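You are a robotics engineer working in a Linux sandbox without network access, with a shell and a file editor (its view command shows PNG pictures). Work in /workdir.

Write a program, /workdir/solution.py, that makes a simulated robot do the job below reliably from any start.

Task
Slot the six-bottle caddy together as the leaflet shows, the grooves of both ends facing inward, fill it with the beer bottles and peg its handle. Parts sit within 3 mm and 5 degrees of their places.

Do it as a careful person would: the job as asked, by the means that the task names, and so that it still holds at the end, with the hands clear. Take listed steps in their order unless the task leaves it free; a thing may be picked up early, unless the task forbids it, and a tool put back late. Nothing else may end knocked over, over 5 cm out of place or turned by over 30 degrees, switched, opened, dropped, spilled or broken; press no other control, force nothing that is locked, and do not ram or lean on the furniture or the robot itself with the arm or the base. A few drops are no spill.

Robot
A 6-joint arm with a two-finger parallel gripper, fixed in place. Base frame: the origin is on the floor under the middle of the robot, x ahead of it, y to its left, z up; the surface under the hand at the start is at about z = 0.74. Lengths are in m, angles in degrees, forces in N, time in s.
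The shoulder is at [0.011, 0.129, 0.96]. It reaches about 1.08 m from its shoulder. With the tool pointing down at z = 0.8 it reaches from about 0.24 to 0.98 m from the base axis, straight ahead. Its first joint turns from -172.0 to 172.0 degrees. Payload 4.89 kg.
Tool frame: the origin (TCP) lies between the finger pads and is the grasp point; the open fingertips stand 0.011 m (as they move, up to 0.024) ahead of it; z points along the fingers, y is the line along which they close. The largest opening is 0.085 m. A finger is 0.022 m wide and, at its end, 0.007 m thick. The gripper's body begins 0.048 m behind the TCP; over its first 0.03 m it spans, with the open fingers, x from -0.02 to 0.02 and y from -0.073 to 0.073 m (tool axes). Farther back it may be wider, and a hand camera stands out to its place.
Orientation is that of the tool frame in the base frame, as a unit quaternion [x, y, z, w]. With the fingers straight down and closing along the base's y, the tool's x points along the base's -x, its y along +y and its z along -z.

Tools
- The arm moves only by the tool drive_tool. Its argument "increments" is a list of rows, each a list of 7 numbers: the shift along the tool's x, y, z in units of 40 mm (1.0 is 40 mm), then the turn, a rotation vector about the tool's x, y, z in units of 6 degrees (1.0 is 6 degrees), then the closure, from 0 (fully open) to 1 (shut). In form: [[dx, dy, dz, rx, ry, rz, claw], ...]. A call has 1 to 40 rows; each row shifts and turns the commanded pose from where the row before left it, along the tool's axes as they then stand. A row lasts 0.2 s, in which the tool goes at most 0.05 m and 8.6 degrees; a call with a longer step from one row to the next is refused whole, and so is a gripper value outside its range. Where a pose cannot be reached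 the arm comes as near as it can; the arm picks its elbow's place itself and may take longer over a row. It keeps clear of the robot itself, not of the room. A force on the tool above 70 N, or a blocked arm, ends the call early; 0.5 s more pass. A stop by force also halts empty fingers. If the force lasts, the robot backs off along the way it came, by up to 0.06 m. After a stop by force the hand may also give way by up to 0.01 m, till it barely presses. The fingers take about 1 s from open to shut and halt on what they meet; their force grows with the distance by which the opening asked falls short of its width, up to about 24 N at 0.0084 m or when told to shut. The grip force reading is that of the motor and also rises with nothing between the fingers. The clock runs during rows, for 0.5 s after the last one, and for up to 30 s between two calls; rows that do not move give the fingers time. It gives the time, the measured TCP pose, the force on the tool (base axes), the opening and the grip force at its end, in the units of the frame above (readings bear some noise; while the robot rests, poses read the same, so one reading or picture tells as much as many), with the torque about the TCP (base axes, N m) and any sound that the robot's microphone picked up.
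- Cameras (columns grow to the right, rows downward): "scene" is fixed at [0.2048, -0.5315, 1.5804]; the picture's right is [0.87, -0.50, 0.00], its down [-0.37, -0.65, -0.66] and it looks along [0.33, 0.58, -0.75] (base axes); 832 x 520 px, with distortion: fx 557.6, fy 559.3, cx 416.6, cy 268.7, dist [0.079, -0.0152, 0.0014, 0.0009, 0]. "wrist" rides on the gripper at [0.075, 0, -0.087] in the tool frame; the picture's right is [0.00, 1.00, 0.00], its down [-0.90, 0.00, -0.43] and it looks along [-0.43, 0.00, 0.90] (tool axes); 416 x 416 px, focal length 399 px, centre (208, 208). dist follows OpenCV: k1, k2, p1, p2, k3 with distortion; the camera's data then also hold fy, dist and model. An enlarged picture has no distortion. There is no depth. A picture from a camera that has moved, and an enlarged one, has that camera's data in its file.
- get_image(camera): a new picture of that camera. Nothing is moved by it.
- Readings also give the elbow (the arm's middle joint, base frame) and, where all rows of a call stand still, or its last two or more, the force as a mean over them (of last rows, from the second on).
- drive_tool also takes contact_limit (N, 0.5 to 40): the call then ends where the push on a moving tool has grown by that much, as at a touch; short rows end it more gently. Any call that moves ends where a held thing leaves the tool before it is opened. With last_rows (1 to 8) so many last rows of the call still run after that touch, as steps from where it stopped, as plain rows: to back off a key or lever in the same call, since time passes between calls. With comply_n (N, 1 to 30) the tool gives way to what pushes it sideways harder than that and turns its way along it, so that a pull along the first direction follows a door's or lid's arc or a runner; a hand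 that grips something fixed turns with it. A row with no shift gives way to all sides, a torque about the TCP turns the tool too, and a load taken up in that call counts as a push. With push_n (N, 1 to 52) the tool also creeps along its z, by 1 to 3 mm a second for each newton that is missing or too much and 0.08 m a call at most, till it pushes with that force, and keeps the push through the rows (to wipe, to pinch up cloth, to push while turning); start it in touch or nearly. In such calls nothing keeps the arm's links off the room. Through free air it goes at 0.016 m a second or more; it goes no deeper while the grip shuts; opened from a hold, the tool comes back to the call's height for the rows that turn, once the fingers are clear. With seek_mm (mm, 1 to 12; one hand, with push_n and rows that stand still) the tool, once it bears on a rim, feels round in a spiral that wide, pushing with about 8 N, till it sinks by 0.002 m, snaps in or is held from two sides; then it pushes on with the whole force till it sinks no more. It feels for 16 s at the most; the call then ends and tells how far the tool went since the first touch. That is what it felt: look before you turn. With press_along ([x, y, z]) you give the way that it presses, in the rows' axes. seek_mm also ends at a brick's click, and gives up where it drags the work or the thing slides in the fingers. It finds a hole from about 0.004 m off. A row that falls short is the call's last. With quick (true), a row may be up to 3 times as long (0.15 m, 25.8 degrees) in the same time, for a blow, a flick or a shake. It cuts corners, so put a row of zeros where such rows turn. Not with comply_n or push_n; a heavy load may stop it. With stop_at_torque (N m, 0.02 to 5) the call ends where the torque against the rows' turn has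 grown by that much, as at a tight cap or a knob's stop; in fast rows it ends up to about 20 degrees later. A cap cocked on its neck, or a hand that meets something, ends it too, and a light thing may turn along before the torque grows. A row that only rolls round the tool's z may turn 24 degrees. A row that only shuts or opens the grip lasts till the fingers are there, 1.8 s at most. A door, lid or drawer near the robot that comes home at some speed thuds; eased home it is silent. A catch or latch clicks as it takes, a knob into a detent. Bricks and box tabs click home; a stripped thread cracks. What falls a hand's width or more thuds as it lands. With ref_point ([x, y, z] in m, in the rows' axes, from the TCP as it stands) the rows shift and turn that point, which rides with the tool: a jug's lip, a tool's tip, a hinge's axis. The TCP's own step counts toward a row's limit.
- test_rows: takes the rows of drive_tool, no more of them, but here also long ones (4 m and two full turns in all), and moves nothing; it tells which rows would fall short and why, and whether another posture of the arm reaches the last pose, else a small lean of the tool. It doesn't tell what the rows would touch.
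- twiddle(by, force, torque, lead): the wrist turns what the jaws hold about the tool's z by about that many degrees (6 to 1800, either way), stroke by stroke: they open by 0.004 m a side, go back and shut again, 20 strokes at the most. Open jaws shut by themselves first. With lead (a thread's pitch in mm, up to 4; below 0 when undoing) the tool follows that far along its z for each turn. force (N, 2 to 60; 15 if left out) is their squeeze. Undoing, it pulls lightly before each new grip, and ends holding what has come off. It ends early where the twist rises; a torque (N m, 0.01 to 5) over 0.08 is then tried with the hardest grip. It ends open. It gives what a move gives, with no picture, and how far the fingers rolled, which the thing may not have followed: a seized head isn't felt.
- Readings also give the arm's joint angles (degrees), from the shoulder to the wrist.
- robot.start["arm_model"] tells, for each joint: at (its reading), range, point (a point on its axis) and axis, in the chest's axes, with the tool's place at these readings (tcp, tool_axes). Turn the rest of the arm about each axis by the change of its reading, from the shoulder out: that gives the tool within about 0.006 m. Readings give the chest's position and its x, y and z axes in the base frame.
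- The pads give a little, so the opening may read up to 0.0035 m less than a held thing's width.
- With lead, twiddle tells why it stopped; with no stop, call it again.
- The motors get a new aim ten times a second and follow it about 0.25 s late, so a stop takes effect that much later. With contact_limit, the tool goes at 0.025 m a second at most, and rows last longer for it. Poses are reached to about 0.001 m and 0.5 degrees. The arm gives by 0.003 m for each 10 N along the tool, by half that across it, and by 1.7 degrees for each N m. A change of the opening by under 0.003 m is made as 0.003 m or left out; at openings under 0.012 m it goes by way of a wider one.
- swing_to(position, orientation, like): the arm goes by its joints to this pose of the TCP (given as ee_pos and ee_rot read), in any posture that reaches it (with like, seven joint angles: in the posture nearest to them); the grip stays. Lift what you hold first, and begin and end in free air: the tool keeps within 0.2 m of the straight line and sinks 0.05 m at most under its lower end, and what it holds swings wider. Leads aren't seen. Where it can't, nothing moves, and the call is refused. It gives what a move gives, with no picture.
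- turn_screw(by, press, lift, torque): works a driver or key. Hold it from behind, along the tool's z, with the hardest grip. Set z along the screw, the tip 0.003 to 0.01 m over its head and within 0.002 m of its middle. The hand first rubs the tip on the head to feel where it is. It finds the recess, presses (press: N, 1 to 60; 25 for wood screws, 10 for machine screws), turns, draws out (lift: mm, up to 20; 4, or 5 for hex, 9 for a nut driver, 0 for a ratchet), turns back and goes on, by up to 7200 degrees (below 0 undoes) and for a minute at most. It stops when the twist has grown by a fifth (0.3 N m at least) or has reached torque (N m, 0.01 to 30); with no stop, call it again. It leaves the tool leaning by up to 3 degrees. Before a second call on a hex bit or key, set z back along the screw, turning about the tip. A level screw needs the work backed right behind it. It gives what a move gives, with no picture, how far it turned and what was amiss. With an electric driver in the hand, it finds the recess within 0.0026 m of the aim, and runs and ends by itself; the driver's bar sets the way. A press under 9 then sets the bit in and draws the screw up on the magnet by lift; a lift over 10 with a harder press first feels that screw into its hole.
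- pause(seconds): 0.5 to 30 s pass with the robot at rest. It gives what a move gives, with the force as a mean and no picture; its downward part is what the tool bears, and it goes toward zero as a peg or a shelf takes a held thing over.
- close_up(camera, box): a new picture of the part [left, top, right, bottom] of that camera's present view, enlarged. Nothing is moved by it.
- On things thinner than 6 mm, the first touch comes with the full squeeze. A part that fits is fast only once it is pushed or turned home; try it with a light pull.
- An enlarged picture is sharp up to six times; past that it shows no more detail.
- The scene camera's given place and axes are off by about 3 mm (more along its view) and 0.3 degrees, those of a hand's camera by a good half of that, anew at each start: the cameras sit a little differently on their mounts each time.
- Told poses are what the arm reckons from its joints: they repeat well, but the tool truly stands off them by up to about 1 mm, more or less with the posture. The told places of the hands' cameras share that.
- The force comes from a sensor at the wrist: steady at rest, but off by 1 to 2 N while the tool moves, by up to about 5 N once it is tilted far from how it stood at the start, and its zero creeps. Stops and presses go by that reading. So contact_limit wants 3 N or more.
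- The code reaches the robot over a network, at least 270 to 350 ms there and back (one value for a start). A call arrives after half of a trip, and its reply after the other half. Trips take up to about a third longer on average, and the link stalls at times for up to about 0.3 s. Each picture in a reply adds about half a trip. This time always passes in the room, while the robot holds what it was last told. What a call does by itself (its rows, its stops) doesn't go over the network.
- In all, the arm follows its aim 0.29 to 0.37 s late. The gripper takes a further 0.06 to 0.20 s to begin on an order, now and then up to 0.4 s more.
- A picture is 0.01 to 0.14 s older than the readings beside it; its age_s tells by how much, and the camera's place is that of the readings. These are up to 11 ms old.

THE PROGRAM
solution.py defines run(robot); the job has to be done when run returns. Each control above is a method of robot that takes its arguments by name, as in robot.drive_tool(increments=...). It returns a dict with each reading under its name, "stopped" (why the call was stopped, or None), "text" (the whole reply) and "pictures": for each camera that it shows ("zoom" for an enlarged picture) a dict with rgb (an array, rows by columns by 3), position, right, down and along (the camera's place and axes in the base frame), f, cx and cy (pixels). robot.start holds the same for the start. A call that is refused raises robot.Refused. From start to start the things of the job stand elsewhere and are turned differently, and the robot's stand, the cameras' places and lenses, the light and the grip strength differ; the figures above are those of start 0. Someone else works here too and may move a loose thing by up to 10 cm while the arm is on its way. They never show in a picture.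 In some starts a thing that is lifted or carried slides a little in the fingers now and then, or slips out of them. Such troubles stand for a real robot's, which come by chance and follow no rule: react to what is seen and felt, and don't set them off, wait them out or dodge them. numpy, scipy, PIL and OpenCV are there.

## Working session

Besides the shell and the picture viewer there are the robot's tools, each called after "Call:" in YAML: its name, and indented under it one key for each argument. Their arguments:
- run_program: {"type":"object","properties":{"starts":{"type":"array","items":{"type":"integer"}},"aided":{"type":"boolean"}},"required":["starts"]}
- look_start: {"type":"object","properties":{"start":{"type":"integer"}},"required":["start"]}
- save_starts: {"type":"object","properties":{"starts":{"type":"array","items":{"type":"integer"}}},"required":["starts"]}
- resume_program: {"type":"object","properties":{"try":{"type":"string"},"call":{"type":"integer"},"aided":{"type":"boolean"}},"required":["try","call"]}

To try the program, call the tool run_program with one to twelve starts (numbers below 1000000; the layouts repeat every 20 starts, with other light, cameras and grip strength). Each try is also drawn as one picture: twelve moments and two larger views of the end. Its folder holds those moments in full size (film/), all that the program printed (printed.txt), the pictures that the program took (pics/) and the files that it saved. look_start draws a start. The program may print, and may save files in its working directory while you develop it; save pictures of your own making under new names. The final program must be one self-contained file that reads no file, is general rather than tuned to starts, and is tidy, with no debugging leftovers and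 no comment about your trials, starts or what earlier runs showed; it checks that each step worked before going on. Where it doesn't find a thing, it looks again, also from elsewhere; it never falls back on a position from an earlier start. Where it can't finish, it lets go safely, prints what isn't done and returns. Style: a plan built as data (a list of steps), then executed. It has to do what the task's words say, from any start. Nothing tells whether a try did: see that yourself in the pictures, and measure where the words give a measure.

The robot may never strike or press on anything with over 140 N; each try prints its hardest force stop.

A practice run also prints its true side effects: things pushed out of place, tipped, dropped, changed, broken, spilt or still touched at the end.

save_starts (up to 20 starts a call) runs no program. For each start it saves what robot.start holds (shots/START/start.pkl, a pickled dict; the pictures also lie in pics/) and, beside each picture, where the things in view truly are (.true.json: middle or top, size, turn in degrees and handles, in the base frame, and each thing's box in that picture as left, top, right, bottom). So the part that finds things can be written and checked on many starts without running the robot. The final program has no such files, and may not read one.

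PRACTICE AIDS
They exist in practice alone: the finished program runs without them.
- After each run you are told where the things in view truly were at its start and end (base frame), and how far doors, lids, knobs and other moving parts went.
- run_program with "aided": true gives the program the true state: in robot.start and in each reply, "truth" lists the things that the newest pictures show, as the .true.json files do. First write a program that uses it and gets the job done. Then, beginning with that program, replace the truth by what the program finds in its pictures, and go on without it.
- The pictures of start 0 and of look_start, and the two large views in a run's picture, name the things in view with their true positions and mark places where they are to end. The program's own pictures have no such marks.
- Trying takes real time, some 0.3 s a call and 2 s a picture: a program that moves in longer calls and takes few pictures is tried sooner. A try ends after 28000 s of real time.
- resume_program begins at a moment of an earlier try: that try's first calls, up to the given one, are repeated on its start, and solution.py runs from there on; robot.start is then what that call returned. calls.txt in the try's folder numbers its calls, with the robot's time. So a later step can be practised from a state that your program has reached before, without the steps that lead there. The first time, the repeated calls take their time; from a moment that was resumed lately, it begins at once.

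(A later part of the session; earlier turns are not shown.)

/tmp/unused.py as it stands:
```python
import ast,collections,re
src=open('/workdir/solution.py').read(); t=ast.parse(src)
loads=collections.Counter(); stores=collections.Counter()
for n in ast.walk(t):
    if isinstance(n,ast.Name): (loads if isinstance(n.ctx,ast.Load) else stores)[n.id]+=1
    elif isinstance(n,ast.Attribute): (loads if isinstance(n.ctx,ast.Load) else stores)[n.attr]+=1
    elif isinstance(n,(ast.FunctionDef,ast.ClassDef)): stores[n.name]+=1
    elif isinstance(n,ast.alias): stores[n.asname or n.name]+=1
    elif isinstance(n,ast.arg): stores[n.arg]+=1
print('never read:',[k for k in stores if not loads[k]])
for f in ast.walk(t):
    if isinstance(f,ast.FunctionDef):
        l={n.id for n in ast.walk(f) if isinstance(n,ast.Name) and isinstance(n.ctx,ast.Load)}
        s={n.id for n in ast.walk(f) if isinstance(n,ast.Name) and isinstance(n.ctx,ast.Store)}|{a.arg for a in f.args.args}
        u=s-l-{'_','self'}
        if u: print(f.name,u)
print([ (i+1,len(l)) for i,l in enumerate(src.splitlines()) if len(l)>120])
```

View /workdir/view/p.png

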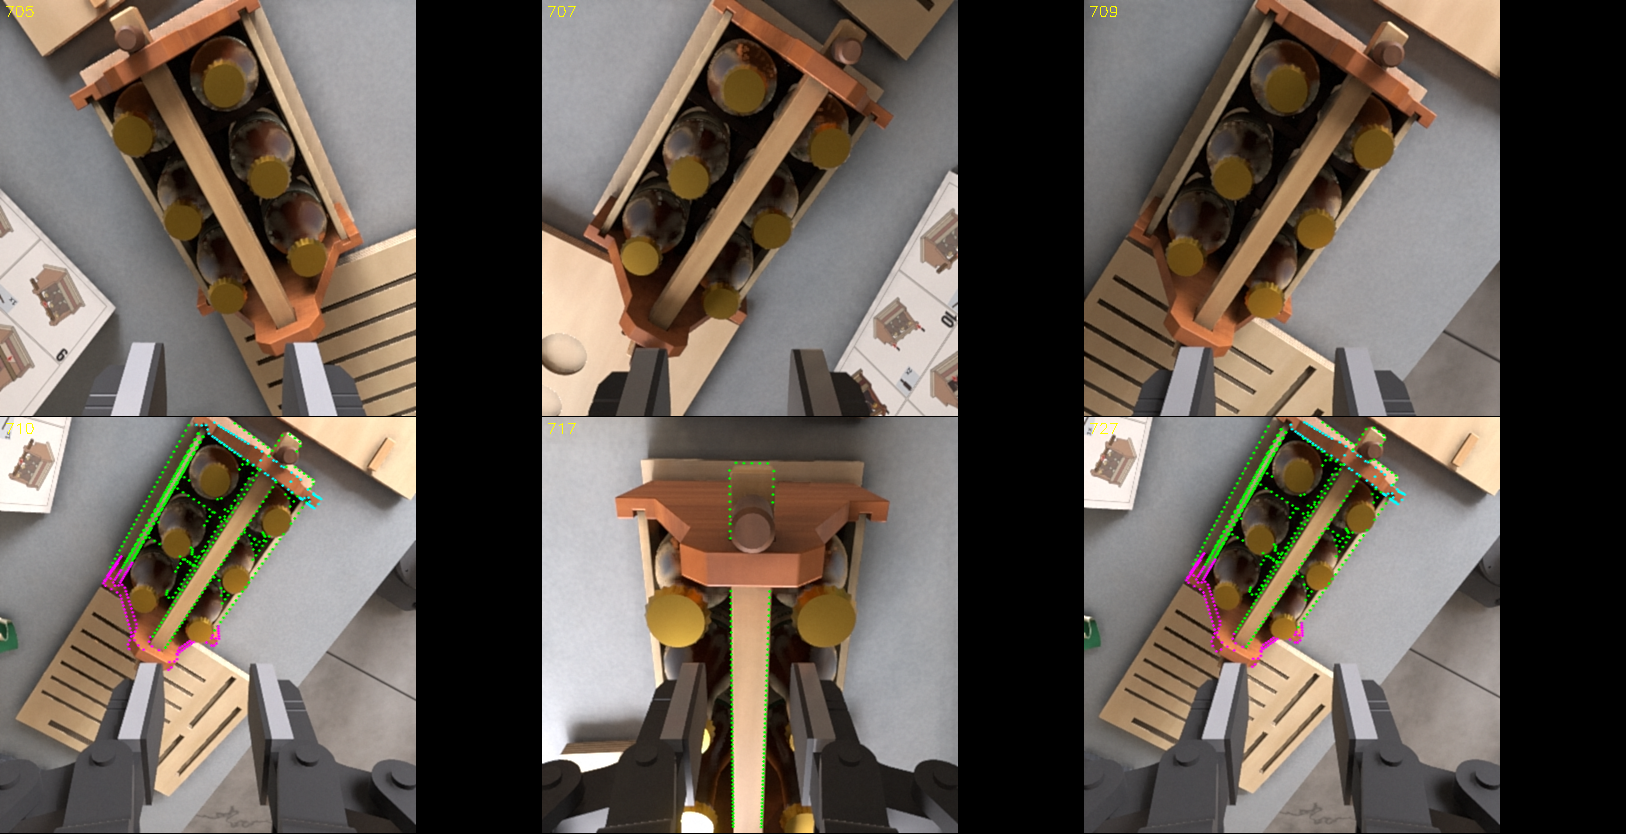

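```bash
cd /workdir && cat dev/final.sh && dev/final.sh && python3 /tmp/unused.py; wc -l solution.py; grep -n -i -E "log\(|debug|imwrite|open\(|pickle|truth|force_lean|FORCE|TODO|start [0-9]|trial" solution.py | head -40
```

```text
#!/bin/bash
cd /workdir; cat src/[a-h]*.py | grep -v '^ *log(' | python3 -c "import sys; print(sys.stdin.read().rstrip())" > solution.py
python3 -m py_compile solution.py
never read: ['_']
[]
1980 solution.py
585:    red = cv2.GaussianBlur(np.log(view.tone) @ np.float32([1.4, -2.4, 1]), (0, 0), 0.5 * per_mm)
718:        self.force = np.array(reply["contact_force"])
719:        self.torque = reply["wrist_torque"] + np.cross(self.pose[:3, 2] * SENSOR_BACK / 1000, self.force)
1478:        force, torque = arm.force, arm.torque
1483:            if (force - arm.force) @ direction > 2.5 or abs(twist) > 0.1:
1524:        before, force = np.inf, self.arm.force
1531:            if (force - self.arm.force) @ self.direction() > limit:
1553:    fitting, showings, idle_force, handle_slack = None, 0, None, 1.0
1601:        self.idle_force = arm.force
1742:            pressure = (self.arm.force - self.idle_force)[2]
```

```bash
cd /workdir && ls; ls src; diff -r src src_058 && echo same
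```

```text
__pycache__
dev
final_054.py
pics
runs
shots
solution.py
src
src_030
src_031
src_034
src_035
src_036
src_045
src_049
src_051
src_053
src_054
src_056
src_057
src_058
src_old1
src_v1
start0
view
a_geometry.py
b_shapes.py
c_vision.py
d_arm.py
e_room.py
f_parts.py
g1_site.py
g2_job.py
h_plan.py
same
```

```bash
cd /workdir && cp solution.py final_059.py && cat src/h_plan.py && grep -n "lean" solution.py | head -30
```

```text
# ---------------------------------------------------------------- the plan

# The leaflet stands behind the caddy and leans back; this wedge, placed by the caddy's floor, holds it.
LEAFLET = Shape().solid([(x, y, z) for y in about(230) for x, z in ((145, 0), (400, 0), (210, 250), (400, 250))])


def slats(kind, layer):
    return [(kind.name, Job.place, kind, pose(0, y, 28 * layer), [(SHOULDER - 28 * (layer - 1), (0.9, 0.55, FREE))])
            for y in about(GROOVE_Y)]


PLAN = [
    ("find the parts", Job.survey),
    *[("end", Job.place, ENDS, pose(x, 0, 0, yaw), [(TENON, (0.55, 0.9, FREE))])
      for x, yaw in ((END_X, 180), (-END_X, 0))],
    *slats(MAPLE, 1), *slats(RED, 2), *slats(MAPLE, 3),
    ("long divider", Job.place, LONG, pose(0, 0, 60), [(END_TOP + 6, (3, FREE, FREE)), (6, (0.7, 0.5, FREE), 1, True)]),
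    *[("short divider", Job.place, SHORT, pose(x, 0, 60, 90), [(84, (1.1, FREE, FREE)), (30, (0.75, 0.75, FREE))])
      for x in about(NOTCH_X)],
    *[("bottle", Job.place, BOTTLES, pose(x, y, 166), [(165, (3, 3, FREE)), (84, (2.5, 2.5, FREE)), (3, (1, 1, FREE))])
      for x in (2 * NOTCH_X, 0, -2 * NOTCH_X) for y in about(NOTCH_X)],
    ("handle, first end", Job.start_handle, (END_X + 6 + HANDLE_HALF, (FREE, 0.7, 0.8), 9)),
    ("handle, second end", Job.finish_handle, (HANDLE_HALF - END_X + 6, (FREE, 0.7, 0.8), 9)),
    *[("peg", Job.peg, outward, (15.5, (0.55, 0.55, FREE))) for outward in (1, -1)],
    ("check that the handle is centred", Job.trim_handle),
]


def carry_out(job, action, arguments):
    """Tries a step again and again; gives what stood in its way, if it can't be done.

    A search or a fit with nothing to go on raises a ValueError or an IndexError.
    """
    trouble = None
    for _ in range(14):
        try:
            if trouble:
                print(f"Trying again: {trouble}.")
                job.recover(trouble)
            return action(job, *arguments)
        except (Trouble, job.arm.robot.Refused, ValueError, IndexError) as new:
            trouble = new
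            if isinstance(trouble, Lost):
                break
    return trouble


def run(robot):
    job = Job(robot)
    for done, (_, action, *arguments) in enumerate(PLAN):
        trouble = carry_out(job, action, arguments)
        if trouble:
            print(f"Stopped: {trouble}. Not done: {', '.join(name for name, *_ in PLAN[done:])}.")
            break
    else:
        print("The caddy is built, filled and pegged.")
    try:
        job.recover(None)
        job.withdraw()
    except (Trouble, robot.Refused) as trouble:
        print(f"The hand could not withdraw: {trouble}.")
626:def tool_pose(position, yaw=0.0, lean=0.0):
627:    """Fingers down, closing along the yawed y, the camera at -x; a lean above zero points them away from it."""
628:    return pose(*position, yaw) @ DOWN @ motion([0, 0, 0, 0, -lean, 0])
941:def grips(x, depth, leans, yaws=(0,), beyond=0):
943:    return [along(tool_pose([x, 0, -depth], yaw, lean), z=beyond - fingertip(10)) for lean in leans for yaw in yaws]
947:    """Tool poses that take a lying part there with the pads' lowest corners; once it stands they lean the other way."""
948:    return [pose(yaw=yaw) @ along(tool_pose([x, 0, z], 0, lean), x=11, z=-fingertip(width))
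949:            for lean in (45, 55, 35, 65) for yaw in yaws]
979:            side_holds=[along(tool_pose([5, 0, -22], 0, lean), x=-11, z=-fingertip(10)) @ pose(yaw=turn)
980:                        for lean in (92, 105, 120) for turn in (0, 180)])
1040:def vantage(target, distance, yaw, lean=0.0):
1042:    T = tool_pose([0, 0, 0], yaw, lean)
1058:        self.surveys, self.ends_lean, self.least_support = 0, False, 0.6
1208:        ends = ends if base is self.floor and self.ends_lean else []
1209:        self.lean(ends, views)
1216:    def lean(self, ends, views):
1217:        """Measures how far each of those ends leans in its mortise, if the views show it well."""
1322:            leaning = [about_frame(foot, [0, 0, 6, lean, 0, 0]) @ T for lean in (-48, -32, -16, 16, 32, 48)]
1323:            guesses = [along(T, x, 0, 8) for x in (0, -25, 25, -50, 50)] + leaning * (kind is LONG)
1695:        """Pushes the handle through one end until it balances there; the end leans along with it."""
1700:        self.ends_lean = True
1716:        self.lean(self.built(ENDS), views)
1735:        """Stands the ends upright, which lean along with the handle and stay so on the slats that they shift.
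1737:        The handle bears on the end that leans more and draws it back, and then lifts off both.
1741:            leans = self.holes(fitting.goal()) - about(END_X)
1745:            if np.abs(leans).max() < 2:
1747:            k, home = np.abs(leans).argmax(), self.arm.pose
1748:            side, ahead = 2 * k - 1, fitting.direction() * leans[k]
1760:        miss, leans = (inverse(seat) @ handle.pose)[:3, 3], self.holes(seat) - about(END_X)
1761:        return max(abs(miss[0]), np.linalg.norm(miss) / 1.4, np.abs(leans).max() / 2) <= self.handle_slack
```

Call:
run_program:
  starts: [301,237,238,239,240,242,243,244,245,246,247,253]
  aided: false

```text
start 301: the program ran to its end; ended at 1723 s after 835 calls; force stops 0; side effects: none; picture: runs/059_start301/film.png
truly, at the start (base frame, m): caddy floor middle [0.765, 0.198, 0.749], turned -171.0 degrees; caddy end middle [0.782, 0.608, 0.854], turned -90.0 degrees; handle peg middle [0.672, -0.032, 0.766], turned 90.0 degrees; caddy end middle [0.782, -0.236, 0.854], turned 90.0 degrees; handle peg middle [0.772, -0.032, 0.766], turned 90.0 degrees; maple slat middle [0.764, 0.524, 0.765], turned 0.0 degrees; maple slat middle [0.764, 0.422, 0.765], turned 0.0 degrees; red slat middle [0.764, 0.558, 0.765], turned 0.0 degrees; red slat middle [0.764, 0.456, 0.765], turned 0.0 degrees; maple slat middle [0.764, 0.388, 0.765], turned 0.0 degrees; maple slat middle [0.764, 0.49, 0.765], turned 0.0 degrees; long divider middle [0.585, 0.49, 0.784], turned -90.0 degrees; short divider middle [0.629, 0.563, 0.781], turned -90.0 degrees; short divider middle [0.629, 0.417, 0.781], turned -90.0 degrees; small beer bottle middle [0.622, -0.092, 0.837], turned -150.0 degrees; small beer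 bottle middle [0.722, -0.092, 0.837], turned -125.0 degrees
truly, at the end (base frame, m): caddy floor middle [0.769, 0.193, 0.749], turned -171.0 degrees; caddy end middle [0.668, 0.178, 0.852], turned 9.0 degrees; handle peg middle [0.654, 0.176, 0.952], turned 129.0 degrees; caddy end middle [0.87, 0.209, 0.852], turned -171.0 degrees; handle peg middle [0.885, 0.211, 0.952], turned -6.0 degrees; maple slat middle [0.78, 0.128, 0.828], turned 9.0 degrees; red slat middle [0.78, 0.128, 0.8], turned 9.0 degrees; red slat middle [0.76, 0.259, 0.8], turned 9.0 degrees; maple slat middle [0.76, 0.258, 0.828], turned 9.0 degrees; maple slat middle [0.76, 0.259, 0.772], turned 9.0 degrees; long divider middle [0.769, 0.194, 0.785], turned -171.0 degrees; short divider middle [0.736, 0.189, 0.788], turned -81.0 degrees; short divider middle [0.803, 0.198, 0.788], turned 99.0 degrees; small beer bottle middle [0.697, 0.215, 0.841], turned -108.0 degrees; small beer bottle middle [0.764, 0.226, 0.841], turned -86.0 degrees; small beer bottle middle [0.83, 0.236, 0.841], turned -61.0 degrees
Trying again: the maple slat slipped out of the fingers.
Trying again: the maple slat slipped out of the fingers.
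Trying again: no way to bring the maple slat to its place.
The caddy is built, filled and pegged.

start 237: the program ran to its end; ended at 1807 s after 828 calls; force stops 0; side effects: none; picture: runs/059_start237/film.png
truly, at the start (base frame, m): caddy floor middle [0.644, 0.192, 0.749], turned -86.0 degrees; caddy end middle [0.666, 0.614, 0.854], turned -88.0 degrees; caddy end middle [0.632, -0.236, 0.854], turned 90.0 degrees; handle peg middle [0.622, -0.032, 0.766], turned 90.0 degrees; maple slat middle [0.651, 0.53, 0.765], turned 2.0 degrees; maple slat middle [0.654, 0.428, 0.765], turned 2.0 degrees; red slat middle [0.649, 0.564, 0.765], turned 2.0 degrees; red slat middle [0.653, 0.462, 0.765], turned 2.0 degrees; maple slat middle [0.655, 0.394, 0.765], turned 2.0 degrees; maple slat middle [0.652, 0.496, 0.765], turned 2.0 degrees; long divider middle [0.473, 0.49, 0.784], turned -88.0 degrees; short divider middle [0.514, 0.564, 0.781], turned -88.0 degrees; short divider middle [0.519, 0.418, 0.781], turned -88.0 degrees; small beer bottle middle [0.472, -0.092, 0.837], turned -150.0 degrees; small beer bottle middle [0.572, -0.092, 0.837], turned -125.0 degrees; small beer bottle middle [0.672, -0.092, 0.837], turned -100.0 degrees
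truly, at the end (base frame, m): caddy floor middle [0.646, 0.194, 0.749], turned -86.0 degrees; caddy end middle [0.639, 0.296, 0.852], turned -86.0 degrees; handle peg middle [0.651, 0.078, 0.952], turned 144.0 degrees; caddy end middle [0.652, 0.091, 0.852], turned 93.0 degrees; handle peg middle [0.638, 0.311, 0.952], turned 109.0 degrees; maple slat middle [0.711, 0.198, 0.828], turned 93.0 degrees; red slat middle [0.58, 0.19, 0.8], turned 93.0 degrees; maple slat middle [0.58, 0.19, 0.828], turned 93.0 degrees; maple slat middle [0.58, 0.19, 0.772], turned 93.0 degrees; short divider middle [0.647, 0.161, 0.788], turned -176.0 degrees; short divider middle [0.643, 0.228, 0.788], turned -176.0 degrees; small beer bottle middle [0.616, 0.125, 0.841], turned -177.0 degrees; small beer bottle middle [0.613, 0.192, 0.841], turned -92.0 degrees; small beer bottle middle [0.607, 0.259, 0.841], turned -6.0 degrees; small beer bottle middle [0.683, 0.129, 0.841], turned -131.0 degrees; small beer bottle middle [0.678, 0.196, 0.841], turned -16.0 degrees
Trying again: the handle and the ends do not sit in their places.
Trying again: the peg is not where it was.
The caddy is built, filled and pegged.

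start 238: the program ran to its end; ended at 1495 s after 732 calls; force stops 0; side effects: none; picture: runs/059_start238/film.png
truly, at the start (base frame, m): caddy floor middle [0.7, 0.078, 0.749], turned -173.0 degrees; caddy end middle [0.751, 0.509, 0.854], turned -91.0 degrees; handle peg middle [0.598, -0.154, 0.766], turned 97.0 degrees; caddy end middle [0.733, -0.342, 0.854], turned 97.0 degrees; handle peg middle [0.697, -0.141, 0.766], turned 97.0 degrees; maple slat middle [0.731, 0.426, 0.765], turned -1.0 degrees; maple slat middle [0.729, 0.324, 0.765], turned -1.0 degrees; red slat middle [0.732, 0.46, 0.765], turned -1.0 degrees; red slat middle [0.73, 0.358, 0.765], turned -1.0 degrees; maple slat middle [0.728, 0.29, 0.765], turned -1.0 degrees; maple slat middle [0.731, 0.392, 0.765], turned -1.0 degrees; long divider middle [0.552, 0.396, 0.784], turned -91.0 degrees; short divider middle [0.597, 0.468, 0.781], turned -91.0 degrees; short divider middle [0.594, 0.322, 0.781], turned -91.0 degrees; small beer bottle middle [0.556, -0.22, 0.837], turned -143.0 degrees; small beer bottle middle [0.655, -0.207, 0.837], turned -118.0 degrees
truly, at the end (base frame, m): caddy floor middle [0.7, 0.077, 0.749], turned -173.0 degrees; caddy end middle [0.802, 0.089, 0.852], turned -173.0 degrees; handle peg middle [0.584, 0.063, 0.952], turned 104.0 degrees; caddy end middle [0.598, 0.065, 0.852], turned 7.0 degrees; handle peg middle [0.816, 0.091, 0.952], turned 20.0 degrees; maple slat middle [0.708, 0.011, 0.772], turned 7.0 degrees; maple slat middle [0.707, 0.012, 0.828], turned 7.0 degrees; red slat middle [0.707, 0.012, 0.8], turned 7.0 degrees; maple slat middle [0.692, 0.143, 0.828], turned 7.0 degrees; short divider middle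 [0.667, 0.073, 0.788], turned 97.0 degrees; short divider middle [0.733, 0.081, 0.788], turned 97.0 degrees; small beer bottle middle [0.629, 0.102, 0.841], turned -83.0 degrees; small beer bottle middle [0.695, 0.11, 0.841], turned -88.0 degrees; small beer bottle middle [0.762, 0.118, 0.841], turned -64.0 degrees; small beer bottle middle [0.637, 0.036, 0.841], turned -8.0 degrees; small beer bottle middle [0.703, 0.044, 0.841], turned -17.0 degrees
The caddy is built, filled and pegged.

start 239: the program ran to its end; ended at 1449 s after 764 calls; force stops 0; side effects: none; picture: runs/059_start239/film.png
truly, at the start (base frame, m): caddy floor middle [0.661, 0.138, 0.749], turned -92.0 degrees; caddy end middle [0.678, 0.558, 0.854], turned -90.0 degrees; handle peg middle [0.545, -0.108, 0.766], turned 98.0 degrees; caddy end middle [0.683, -0.295, 0.854], turned 98.0 degrees; handle peg middle [0.644, -0.094, 0.766], turned 98.0 degrees; maple slat middle [0.66, 0.474, 0.765], turned 0.0 degrees; maple slat middle [0.66, 0.372, 0.765], turned 0.0 degrees; red slat middle [0.66, 0.508, 0.765], turned 0.0 degrees; red slat middle [0.66, 0.406, 0.765], turned 0.0 degrees; maple slat middle [0.66, 0.338, 0.765], turned 0.0 degrees; maple slat middle [0.66, 0.44, 0.765], turned 0.0 degrees; long divider middle [0.481, 0.441, 0.784], turned -90.0 degrees; short divider middle [0.525, 0.514, 0.781], turned -90.0 degrees; short divider middle [0.525, 0.368, 0.781], turned -90.0 degrees; small beer bottle middle [0.504, -0.174, 0.837], turned -142.0 degrees; small beer bottle middle [0.603, -0.16, 0.837], turned -117.0 degrees
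truly, at the end (base frame, m): caddy floor middle [0.66, 0.138, 0.749], turned -92.0 degrees; caddy end middle [0.663, 0.24, 0.852], turned -92.0 degrees; handle peg middle [0.657, 0.022, 0.952], turned 134.0 degrees; caddy end middle [0.657, 0.036, 0.852], turned 88.0 degrees; handle peg middle [0.663, 0.256, 0.952], turned 104.0 degrees; maple slat middle [0.726, 0.135, 0.828], turned 88.0 degrees; red slat middle [0.726, 0.136, 0.8], turned 88.0 degrees; red slat middle [0.595, 0.14, 0.8], turned 88.0 degrees; maple slat middle [0.595, 0.14, 0.828], turned 88.0 degrees; maple slat middle [0.595, 0.14, 0.772], turned 88.0 degrees; long divider middle [0.66, 0.138, 0.785], turned -92.0 degrees; short divider middle [0.659, 0.104, 0.788], turned 178.0 degrees; short divider middle [0.662, 0.172, 0.788], turned 178.0 degrees; small beer bottle middle [0.624, 0.072, 0.841], turned -152.0 degrees; small beer bottle middle [0.627, 0.139, 0.841], turned -97.0 degrees; small beer bottle middle [0.629, 0.206, 0.841], turned -12.0 degrees
Trying again: the handle and the ends do not sit in their places.
The caddy is built, filled and pegged.

start 240: the program ran to its end; ended at 1914 s after 896 calls; force stops 0; side effects: none; picture: runs/059_start240/film.png
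truly, at the start (base frame, m): caddy floor middle [0.628, 0.085, 0.749], turned -153.0 degrees; caddy end middle [0.632, 0.508, 0.854], turned -90.0 degrees; caddy end middle [0.632, -0.336, 0.854], turned 90.0 degrees; handle peg middle [0.622, -0.132, 0.766], turned 90.0 degrees; maple slat middle [0.614, 0.424, 0.765], turned 0.0 degrees; maple slat middle [0.614, 0.322, 0.765], turned 0.0 degrees; red slat middle [0.614, 0.458, 0.765], turned 0.0 degrees; red slat middle [0.614, 0.356, 0.765], turned 0.0 degrees; maple slat middle [0.614, 0.288, 0.765], turned 0.0 degrees; maple slat middle [0.614, 0.39, 0.765], turned 0.0 degrees; long divider middle [0.435, 0.39, 0.784], turned -90.0 degrees; short divider middle [0.479, 0.463, 0.781], turned -90.0 degrees; short divider middle [0.479, 0.317, 0.781], turned -90.0 degrees; small beer bottle middle [0.472, -0.192, 0.837], turned -150.0 degrees; small beer bottle middle [0.572, -0.192, 0.837], turned -125.0 degrees; small beer bottle middle [0.672, -0.192, 0.837], turned -100.0 degrees
truly, at the end (base frame, m): caddy floor middle [0.659, 0.101, 0.749], turned -153.0 degrees; caddy end middle [0.75, 0.148, 0.852], turned -153.0 degrees; handle peg middle [0.556, 0.047, 0.952], turned 85.0 degrees; caddy end middle [0.568, 0.054, 0.852], turned 27.0 degrees; handle peg middle [0.763, 0.155, 0.952], turned 43.0 degrees; maple slat middle [0.628, 0.159, 0.828], turned 27.0 degrees; maple slat middle [0.629, 0.159, 0.772], turned 27.0 degrees; red slat middle [0.628, 0.159, 0.8], turned 27.0 degrees; red slat middle [0.688, 0.042, 0.8], turned 27.0 degrees; maple slat middle [0.688, 0.042, 0.828], turned 27.0 degrees; maple slat middle [0.689, 0.042, 0.772], turned 27.0 degrees; long divider middle [0.66, 0.101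, 0.785], turned -153.0 degrees; short divider middle [0.629, 0.086, 0.788], turned 117.0 degrees; short divider middle [0.689, 0.116, 0.788], turned 117.0 degrees; small beer bottle middle [0.585, 0.099, 0.841], turned -92.0 degrees; small beer bottle middle [0.644, 0.13, 0.841], turned -98.0 degrees
Trying again: the maple slat slipped out of the fingers.
Trying again: the maple slat slipped out of the fingers.
Trying again: no way to bring the maple slat to its place.
Trying again: the caddy is not where it was.
Trying again: the handle and the ends do not sit in their places.
Trying again: the peg is not where it was.
The caddy is built, filled and pegged.

start 242: the program ran to its end; ended at 1605 s after 757 calls; force stops 0; side effects: none; picture: runs/059_start242/film.png
truly, at the start (base frame, m): caddy floor middle [0.706, 0.08, 0.749], turned -87.0 degrees; caddy end middle [0.688, 0.504, 0.854], turned -96.0 degrees; handle peg middle [0.551, -0.148, 0.766], turned 92.0 degrees; caddy end middle [0.668, -0.348, 0.854], turned 92.0 degrees; handle peg middle [0.65, -0.145, 0.766], turned 92.0 degrees; maple slat middle [0.661, 0.423, 0.765], turned -6.0 degrees; maple slat middle [0.65, 0.321, 0.765], turned -6.0 degrees; red slat middle [0.665, 0.456, 0.765], turned -6.0 degrees; red slat middle [0.653, 0.355, 0.765], turned -6.0 degrees; maple slat middle [0.646, 0.287, 0.765], turned -6.0 degrees; maple slat middle [0.657, 0.389, 0.765], turned -6.0 degrees; long divider middle [0.479, 0.409, 0.784], turned -96.0 degrees; short divider middle [0.531, 0.476, 0.781], turned -96.0 degrees; short divider middle [0.515, 0.331, 0.781], turned -96.0 degrees; small beer bottle middle [0.503, -0.21, 0.837], turned -148.0 degrees; small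 beer bottle middle [0.603, -0.207, 0.837], turned -123.0 degrees
truly, at the end (base frame, m): caddy floor middle [0.706, 0.08, 0.749], turned -87.0 degrees; caddy end middle [0.702, 0.182, 0.852], turned -87.0 degrees; handle peg middle [0.712, -0.037, 0.952], turned 138.0 degrees; caddy end middle [0.711, -0.023, 0.852], turned 93.0 degrees; handle peg middle [0.701, 0.196, 0.952], turned 108.0 degrees; maple slat middle [0.773, 0.082, 0.828], turned -87.0 degrees; red slat middle [0.641, 0.076, 0.8], turned -87.0 degrees; maple slat middle [0.641, 0.076, 0.828], turned -87.0 degrees; maple slat middle [0.641, 0.077, 0.772], turned -87.0 degrees; long divider middle [0.707, 0.08, 0.785], turned 93.0 degrees; short divider middle [0.708, 0.046, 0.788], turned -177.0 degrees; short divider middle [0.705, 0.113, 0.788], turned -177.0 degrees; small beer bottle middle [0.677, 0.011, 0.841], turned -177.0 degrees; small beer bottle middle [0.672, 0.078, 0.841], turned -95.0 degrees; small beer bottle middle [0.669, 0.145, 0.841], turned -8.0 degrees; small beer bottle middle [0.743, 0.014, 0.841], turned 48.0 degrees
Trying again: the red slat slipped out of the fingers.
Trying again: the short divider slipped out of the fingers.
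Trying again: no way to bring the short divider to its place.
The caddy is built, filled and pegged.

start 243: the program ran to its end; ended at 1472 s after 713 calls; force stops 0; side effects: none; picture: runs/059_start243/film.png
truly, at the start (base frame, m): caddy floor middle [0.653, 0.07, 0.749], turned -164.0 degrees; caddy end middle [0.704, 0.507, 0.854], turned -94.0 degrees; handle peg middle [0.572, -0.14, 0.766], turned 92.0 degrees; caddy end middle [0.688, -0.34, 0.854], turned 92.0 degrees; handle peg middle [0.672, -0.137, 0.766], turned 92.0 degrees; maple slat middle [0.68, 0.425, 0.765], turned -4.0 degrees; maple slat middle [0.673, 0.323, 0.765], turned -4.0 degrees; red slat middle [0.683, 0.458, 0.765], turned -4.0 degrees; red slat middle [0.675, 0.357, 0.765], turned -4.0 degrees; maple slat middle [0.67, 0.289, 0.765], turned -4.0 degrees; maple slat middle [0.678, 0.391, 0.765], turned -4.0 degrees; long divider middle [0.499, 0.403, 0.784], turned -94.0 degrees; short divider middle [0.548, 0.473, 0.781], turned -94.0 degrees; short divider middle [0.538, 0.327, 0.781], turned -94.0 degrees; small beer bottle middle [0.524, -0.201, 0.837], turned -148.0 degrees; small beer bottle middle [0.624, -0.198, 0.837], turned -123.0 degrees
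truly, at the end (base frame, m): caddy floor middle [0.652, 0.07, 0.749], turned -164.0 degrees; caddy end middle [0.75, 0.098, 0.852], turned -164.0 degrees; handle peg middle [0.54, 0.037, 0.952], turned 111.0 degrees; caddy end middle [0.554, 0.042, 0.852], turned 16.0 degrees; handle peg middle [0.764, 0.103, 0.952], turned 31.0 degrees; maple slat middle [0.671, 0.006, 0.772], turned 16.0 degrees; maple slat middle [0.671, 0.007, 0.828], turned 16.0 degrees; red slat middle [0.671, 0.007, 0.8], turned 16.0 degrees; red slat middle [0.635, 0.133, 0.8], turned 16.0 degrees; maple slat middle [0.635, 0.133, 0.828], turned 16.0 degrees; maple slat middle [0.635, 0.133, 0.772], turned 16.0 degrees; long divider middle [0.652, 0.07, 0.785], turned -164.0 degrees; short divider middle [0.62, 0.061, 0.788], turned 106.0 degrees; short divider middle [0.685, 0.079, 0.788], turned 106.0 degrees; small beer bottle middle [0.578, 0.083, 0.841], turned -104.0 degrees; small beer bottle middle [0.644, 0.102, 0.841], turned -109.0 degrees
The caddy is built, filled and pegged.

start 244: the program ran to its end; ended at 1659 s after 775 calls; force stops 0; side effects: none; picture: runs/059_start244/film.png
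truly, at the start (base frame, m): caddy floor middle [0.748, 0.14, 0.749], turned -88.0 degrees; caddy end middle [0.773, 0.559, 0.854], turned -91.0 degrees; handle peg middle [0.61, -0.356, 0.746], turned 178.0 degrees; caddy end middle [0.776, -0.299, 0.854], turned 87.0 degrees; handle peg middle [0.776, -0.095, 0.766], turned 87.0 degrees; maple slat middle [0.754, 0.476, 0.765], turned -1.0 degrees; maple slat middle [0.752, 0.374, 0.765], turned -1.0 degrees; red slat middle [0.754, 0.51, 0.765], turned -1.0 degrees; red slat middle [0.753, 0.408, 0.765], turned -1.0 degrees; maple slat middle [0.752, 0.34, 0.765], turned -1.0 degrees; maple slat middle [0.753, 0.442, 0.765], turned -1.0 degrees; long divider middle [0.574, 0.444, 0.784], turned -91.0 degrees; short divider middle [0.619, 0.516, 0.781], turned -91.0 degrees; short divider middle [0.617, 0.37, 0.781], turned -91.0 degrees; small beer bottle middle [0.623, -0.147, 0.837], turned -153.0 degrees; small beer bottle middle [0.723, -0.152, 0.837], turned -128.0 degrees
truly, at the end (base frame, m): caddy floor middle [0.748, 0.14, 0.749], turned -88.0 degrees; caddy end middle [0.753, 0.037, 0.852], turned 92.0 degrees; handle peg middle [0.754, 0.023, 0.952], turned 80.0 degrees; caddy end middle [0.744, 0.242, 0.852], turned -88.0 degrees; handle peg middle [0.744, 0.256, 0.952], turned 108.0 degrees; maple slat middle [0.815, 0.143, 0.828], turned -88.0 degrees; red slat middle [0.683, 0.137, 0.8], turned -87.0 degrees; maple slat middle [0.683, 0.137, 0.828], turned -88.0 degrees; maple slat middle [0.683, 0.137, 0.772], turned -87.0 degrees; short divider middle [0.75, 0.107, 0.788], turned -177.0 degrees; short divider middle [0.746, 0.174, 0.788], turned -177.0 degrees; small beer bottle middle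 [0.718, 0.073, 0.841], turned 156.0 degrees; small beer bottle middle [0.715, 0.139, 0.841], turned -96.0 degrees; small beer bottle middle [0.712, 0.205, 0.841], turned -8.0 degrees; small beer bottle middle [0.786, 0.074, 0.841], turned 18.0 degrees; small beer bottle middle [0.782, 0.141, 0.841], turned -18.0 degrees
Trying again: the handle and the ends do not sit in their places.
Trying again: the peg is not where it was.
The caddy is built, filled and pegged.

start 245: the program ran to its end; ended at 1478 s after 758 calls; force stops 0; side effects: none; picture: runs/059_start245/film.png
truly, at the start (base frame, m): caddy floor middle [0.758, 0.101, 0.749], turned 2.0 degrees; caddy end middle [0.82, 0.503, 0.854], turned -95.0 degrees; handle peg middle [0.631, -0.149, 0.766], turned 96.0 degrees; caddy end middle [0.762, -0.34, 0.854], turned 96.0 degrees; handle peg middle [0.884, -0.269, 0.762], turned 107.0 degrees; maple slat middle [0.794, 0.421, 0.765], turned -5.0 degrees; maple slat middle [0.785, 0.319, 0.765], turned -5.0 degrees; red slat middle [0.797, 0.454, 0.765], turned -5.0 degrees; red slat middle [0.788, 0.353, 0.765], turned -5.0 degrees; maple slat middle [0.781, 0.285, 0.765], turned -5.0 degrees; maple slat middle [0.791, 0.387, 0.765], turned -5.0 degrees; long divider middle [0.613, 0.403, 0.784], turned -95.0 degrees; short divider middle [0.663, 0.472, 0.781], turned -95.0 degrees; short divider middle [0.65, 0.326, 0.781], turned -95.0 degrees; small beer bottle middle [0.588, -0.214, 0.837], turned -144.0 degrees; small beer bottle middle [0.687, -0.203, 0.837], turned -119.0 degrees
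truly, at the end (base frame, m): caddy floor middle [0.758, 0.101, 0.749], turned 2.0 degrees; caddy end middle [0.656, 0.098, 0.852], turned 2.0 degrees; handle peg middle [0.642, 0.098, 0.952], turned 121.0 degrees; caddy end middle [0.861, 0.104, 0.852], turned -178.0 degrees; handle peg middle [0.875, 0.104, 0.952], turned 41.0 degrees; maple slat middle [0.76, 0.036, 0.772], turned 2.0 degrees; maple slat middle [0.761, 0.036, 0.828], turned 2.0 degrees; red slat middle [0.761, 0.036, 0.8], turned 2.0 degrees; red slat middle [0.757, 0.167, 0.8], turned 2.0 degrees; maple slat middle [0.756, 0.167, 0.828], turned 2.0 degrees; maple slat middle [0.756, 0.167, 0.772], turned 2.0 degrees; long divider middle [0.758, 0.102, 0.785], turned -178.0 degrees; short divider middle [0.725, 0.1, 0.788], turned 92.0 degrees; short divider middle [0.791, 0.103, 0.788], turned 92.0 degrees; small beer bottle middle [0.69, 0.132, 0.841], turned -118.0 degrees; small beer bottle middle [0.757, 0.135, 0.841], turned -93.0 degrees
Trying again: the peg is not where it was.
The caddy is built, filled and pegged.

start 246: the program ran to its end; ended at 1418 s after 709 calls; force stops 0; side effects: none; picture: runs/059_start246/film.png
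truly, at the start (base frame, m): caddy floor middle [0.612, 0.131, 0.749], turned -92.0 degrees; caddy end middle [0.661, 0.553, 0.854], turned -94.0 degrees; handle peg middle [0.522, -0.082, 0.766], turned 90.0 degrees; caddy end middle [0.632, -0.286, 0.854], turned 90.0 degrees; handle peg middle [0.474, -0.314, 0.762], turned -68.0 degrees; maple slat middle [0.638, 0.47, 0.765], turned -4.0 degrees; maple slat middle [0.631, 0.368, 0.765], turned -4.0 degrees; red slat middle [0.64, 0.504, 0.765], turned -4.0 degrees; red slat middle [0.633, 0.402, 0.765], turned -4.0 degrees; maple slat middle [0.629, 0.334, 0.765], turned -4.0 degrees; maple slat middle [0.635, 0.436, 0.765], turned -4.0 degrees; long divider middle [0.457, 0.447, 0.784], turned -94.0 degrees; short divider middle [0.505, 0.517, 0.781], turned -94.0 degrees; short divider middle [0.496, 0.371, 0.781], turned -94.0 degrees; small beer bottle middle [0.472, -0.142, 0.837], turned -150.0 degrees; small beer bottle middle [0.572, -0.142, 0.837], turned -125.0 degrees
truly, at the end (base frame, m): caddy floor middle [0.612, 0.131, 0.749], turned -93.0 degrees; caddy end middle [0.617, 0.233, 0.852], turned -93.0 degrees; handle peg middle [0.606, 0.014, 0.952], turned 133.0 degrees; caddy end middle [0.607, 0.028, 0.852], turned 87.0 degrees; handle peg middle [0.617, 0.247, 0.952], turned -33.0 degrees; maple slat middle [0.678, 0.129, 0.828], turned 87.0 degrees; red slat middle [0.678, 0.129, 0.8], turned 87.0 degrees; red slat middle [0.547, 0.135, 0.8], turned 87.0 degrees; maple slat middle [0.546, 0.135, 0.828], turned 87.0 degrees; maple slat middle [0.547, 0.134, 0.772], turned 87.0 degrees; long divider middle [0.612, 0.13, 0.785], turned -93.0 degrees; short divider middle [0.61, 0.097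, 0.788], turned 178.0 degrees; short divider middle [0.614, 0.163, 0.788], turned 177.0 degrees; small beer bottle middle [0.576, 0.065, 0.841], turned 177.0 degrees; small beer bottle middle [0.579, 0.131, 0.841], turned -97.0 degrees; small beer bottle middle [0.581, 0.198, 0.841], turned -12.0 degrees
Trying again: the peg is not where it was.
The caddy is built, filled and pegged.

start 247: the program ran to its end; ended at 1525 s after 752 calls; force stops 0; side effects: none; picture: runs/059_start247/film.png
truly, at the start (base frame, m): caddy floor middle [0.642, 0.181, 0.749], turned -99.0 degrees; caddy end middle [0.711, 0.601, 0.854], turned -95.0 degrees; handle peg middle [0.563, -0.045, 0.766], turned 90.0 degrees; caddy end middle [0.672, -0.249, 0.854], turned 90.0 degrees; handle peg middle [0.663, -0.045, 0.766], turned 90.0 degrees; maple slat middle [0.685, 0.519, 0.765], turned -5.0 degrees; maple slat middle [0.676, 0.418, 0.765], turned -5.0 degrees; red slat middle [0.688, 0.553, 0.765], turned -5.0 degrees; red slat middle [0.679, 0.451, 0.765], turned -5.0 degrees; maple slat middle [0.673, 0.384, 0.765], turned -5.0 degrees; maple slat middle [0.682, 0.485, 0.765], turned -5.0 degrees; long divider middle [0.504, 0.501, 0.784], turned -95.0 degrees; short divider middle [0.554, 0.57, 0.781], turned -95.0 degrees; short divider middle [0.541, 0.425, 0.781], turned -95.0 degrees; small beer bottle middle [0.513, -0.104, 0.837], turned -150.0 degrees; small beer bottle middle [0.613, -0.105, 0.837], turned -125.0 degrees
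truly, at the end (base frame, m): caddy floor middle [0.641, 0.18, 0.749], turned -99.0 degrees; caddy end middle [0.625, 0.079, 0.852], turned 81.0 degrees; handle peg middle [0.623, 0.064, 0.952], turned 126.0 degrees; caddy end middle [0.657, 0.281, 0.852], turned -99.0 degrees; handle peg middle [0.659, 0.295, 0.952], turned 93.0 degrees; maple slat middle [0.706, 0.17, 0.828], turned 81.0 degrees; red slat middle [0.576, 0.19, 0.8], turned 81.0 degrees; maple slat middle [0.576, 0.19, 0.828], turned 81.0 degrees; maple slat middle [0.576, 0.19, 0.772], turned 81.0 degrees; short divider middle [0.636, 0.147, 0.788], turned 171.0 degrees; short divider middle [0.646, 0.213, 0.788], turned 171.0 degrees; small beer bottle middle [0.598, 0.119, 0.841], turned 171.0 degrees; small beer bottle middle [0.607, 0.184, 0.841], turned -104.0 degrees; small beer bottle middle [0.617, 0.251, 0.841], turned -19.0 degrees; small beer bottle middle [0.663, 0.108, 0.841], turned 7.0 degrees; small beer bottle middle [0.674, 0.174, 0.841], turned -29.0 degrees
Trying again: the handle and the ends do not sit in their places.
The caddy is built, filled and pegged.

start 253: the program ran to its end; ended at 1549 s after 753 calls; force stops 0; side effects: none; picture: runs/059_start253/film.png
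truly, at the start (base frame, m): caddy floor middle [0.591, 0.142, 0.749], turned -4.0 degrees; caddy end middle [0.657, 0.549, 0.854], turned -100.0 degrees; handle peg middle [0.37, -0.1, 0.746], turned -97.0 degrees; caddy end middle [0.632, -0.286, 0.854], turned 90.0 degrees; handle peg middle [0.622, -0.082, 0.766], turned 90.0 degrees; maple slat middle [0.625, 0.469, 0.765], turned -10.0 degrees; maple slat middle [0.608, 0.369, 0.765], turned -10.0 degrees; red slat middle [0.631, 0.503, 0.765], turned -10.0 degrees; red slat middle [0.614, 0.402, 0.765], turned -10.0 degrees; maple slat middle [0.602, 0.335, 0.765], turned -10.0 degrees; maple slat middle [0.619, 0.436, 0.765], turned -10.0 degrees; long divider middle [0.443, 0.466, 0.784], turned -100.0 degrees; short divider middle [0.499, 0.53, 0.781], turned -100.0 degrees; short divider middle [0.474, 0.386, 0.781], turned -100.0 degrees; small beer bottle middle [0.472, -0.142, 0.837], turned -150.0 degrees; small beer bottle middle [0.572, -0.142, 0.837], turned -125.0 degrees
truly, at the end (base frame, m): caddy floor middle [0.593, 0.145, 0.749], turned -4.0 degrees; caddy end middle [0.695, 0.137, 0.852], turned 176.0 degrees; handle peg middle [0.476, 0.153, 0.952], turned -10.0 degrees; caddy end middle [0.491, 0.153, 0.852], turned -4.0 degrees; handle peg middle [0.709, 0.135, 0.952], turned -139.0 degrees; maple slat middle [0.588, 0.079, 0.828], turned -4.0 degrees; red slat middle [0.598, 0.21, 0.8], turned -4.0 degrees; maple slat middle [0.598, 0.211, 0.828], turned -4.0 degrees; maple slat middle [0.598, 0.211, 0.772], turned -4.0 degrees; long divider middle [0.593, 0.145, 0.785], turned 176.0 degrees; short divider middle [0.56, 0.147, 0.788], turned -95.0 degrees; short divider middle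 [0.626, 0.142, 0.788], turned 85.0 degrees; small beer bottle middle [0.528, 0.183, 0.841], turned -124.0 degrees; small beer bottle middle [0.595, 0.178, 0.841], turned -99.0 degrees; small beer bottle middle [0.663, 0.173, 0.841], turned -74.0 degrees; small beer bottle middle [0.523, 0.117, 0.841], turned -49.0 degrees
Trying again: the peg is not where it was.
Trying again: no way to bring the peg to its place.
The caddy is built, filled and pegged.
```

```bash
cd /workdir; cmp solution.py final_059.py && echo "solution == final_059"; cat /tmp/m10.py; ls runs/059_start240; cat runs/059_start240/printed.txt; ls runs/059_start240/film
```

```text
solution == final_059
import numpy as np
D={241:(765,198,-171.3,(664,182),(867,213),(651,179),(881,217)),261:(765,197,-171.7,(664,183),(867,212),(649,180),(880,213)),
281:(764,197,-171.3,(663,182),(865,213),(649,179),(880,214)),230:(750,134,-97.6,(736,33),(763,236),(734,19),(765,250)),
231:(760,34,-95,(769,136),(751,-68),(769,149),(749,-83)),232:(700,36,-80,(718,-65),(682,137),(679,151),(720,-79)),
233:(591,142,-4.2,(694,135),(490,150),(476,151),(708,133)),234:(701,119,-88.7,(699,221),(704,16),(703,1),(698,235)),
235:(773,65,174,(671,76),(875,54),(656,78),(888,52)),236:(712,184,-92.6,(707,82),(716,286),(706,68),(717,301))}
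for s,(x,y,a,*P) in D.items():
    a=np.radians(a); R=np.array([[np.cos(a),np.sin(a)],[-np.sin(a),np.cos(a)]]); L=(np.array(P)-[x,y])@R.T
    E=L-np.c_[np.sign(L[:,0])*[102.3,102.3,116.7,116.7],np.zeros(4)]
    print(s,'handle %.1f'%E[2:,0].mean(),'ends, pegs',np.linalg.norm(E,axis=1).round(1))
calls.txt
film
film.png
pics
printed.txt
solution.py
Trying again: the maple slat slipped out of the fingers.
Trying again: the maple slat slipped out of the fingers.
Trying again: no way to bring the maple slat to its place.
Trying again: the caddy is not where it was.
Trying again: the handle and the ends do not sit in their places.
Trying again: the peg is not where it was.
The caddy is built, filled and pegged.
00_0s.png
01_72s.png
02_147s.png
03_216s.png
04_303s.png
05_440s.png
06_676s.png
07_938s.png
08_1158s.png
09_1354s.png
10_1674s.png
11_1914s.png
```

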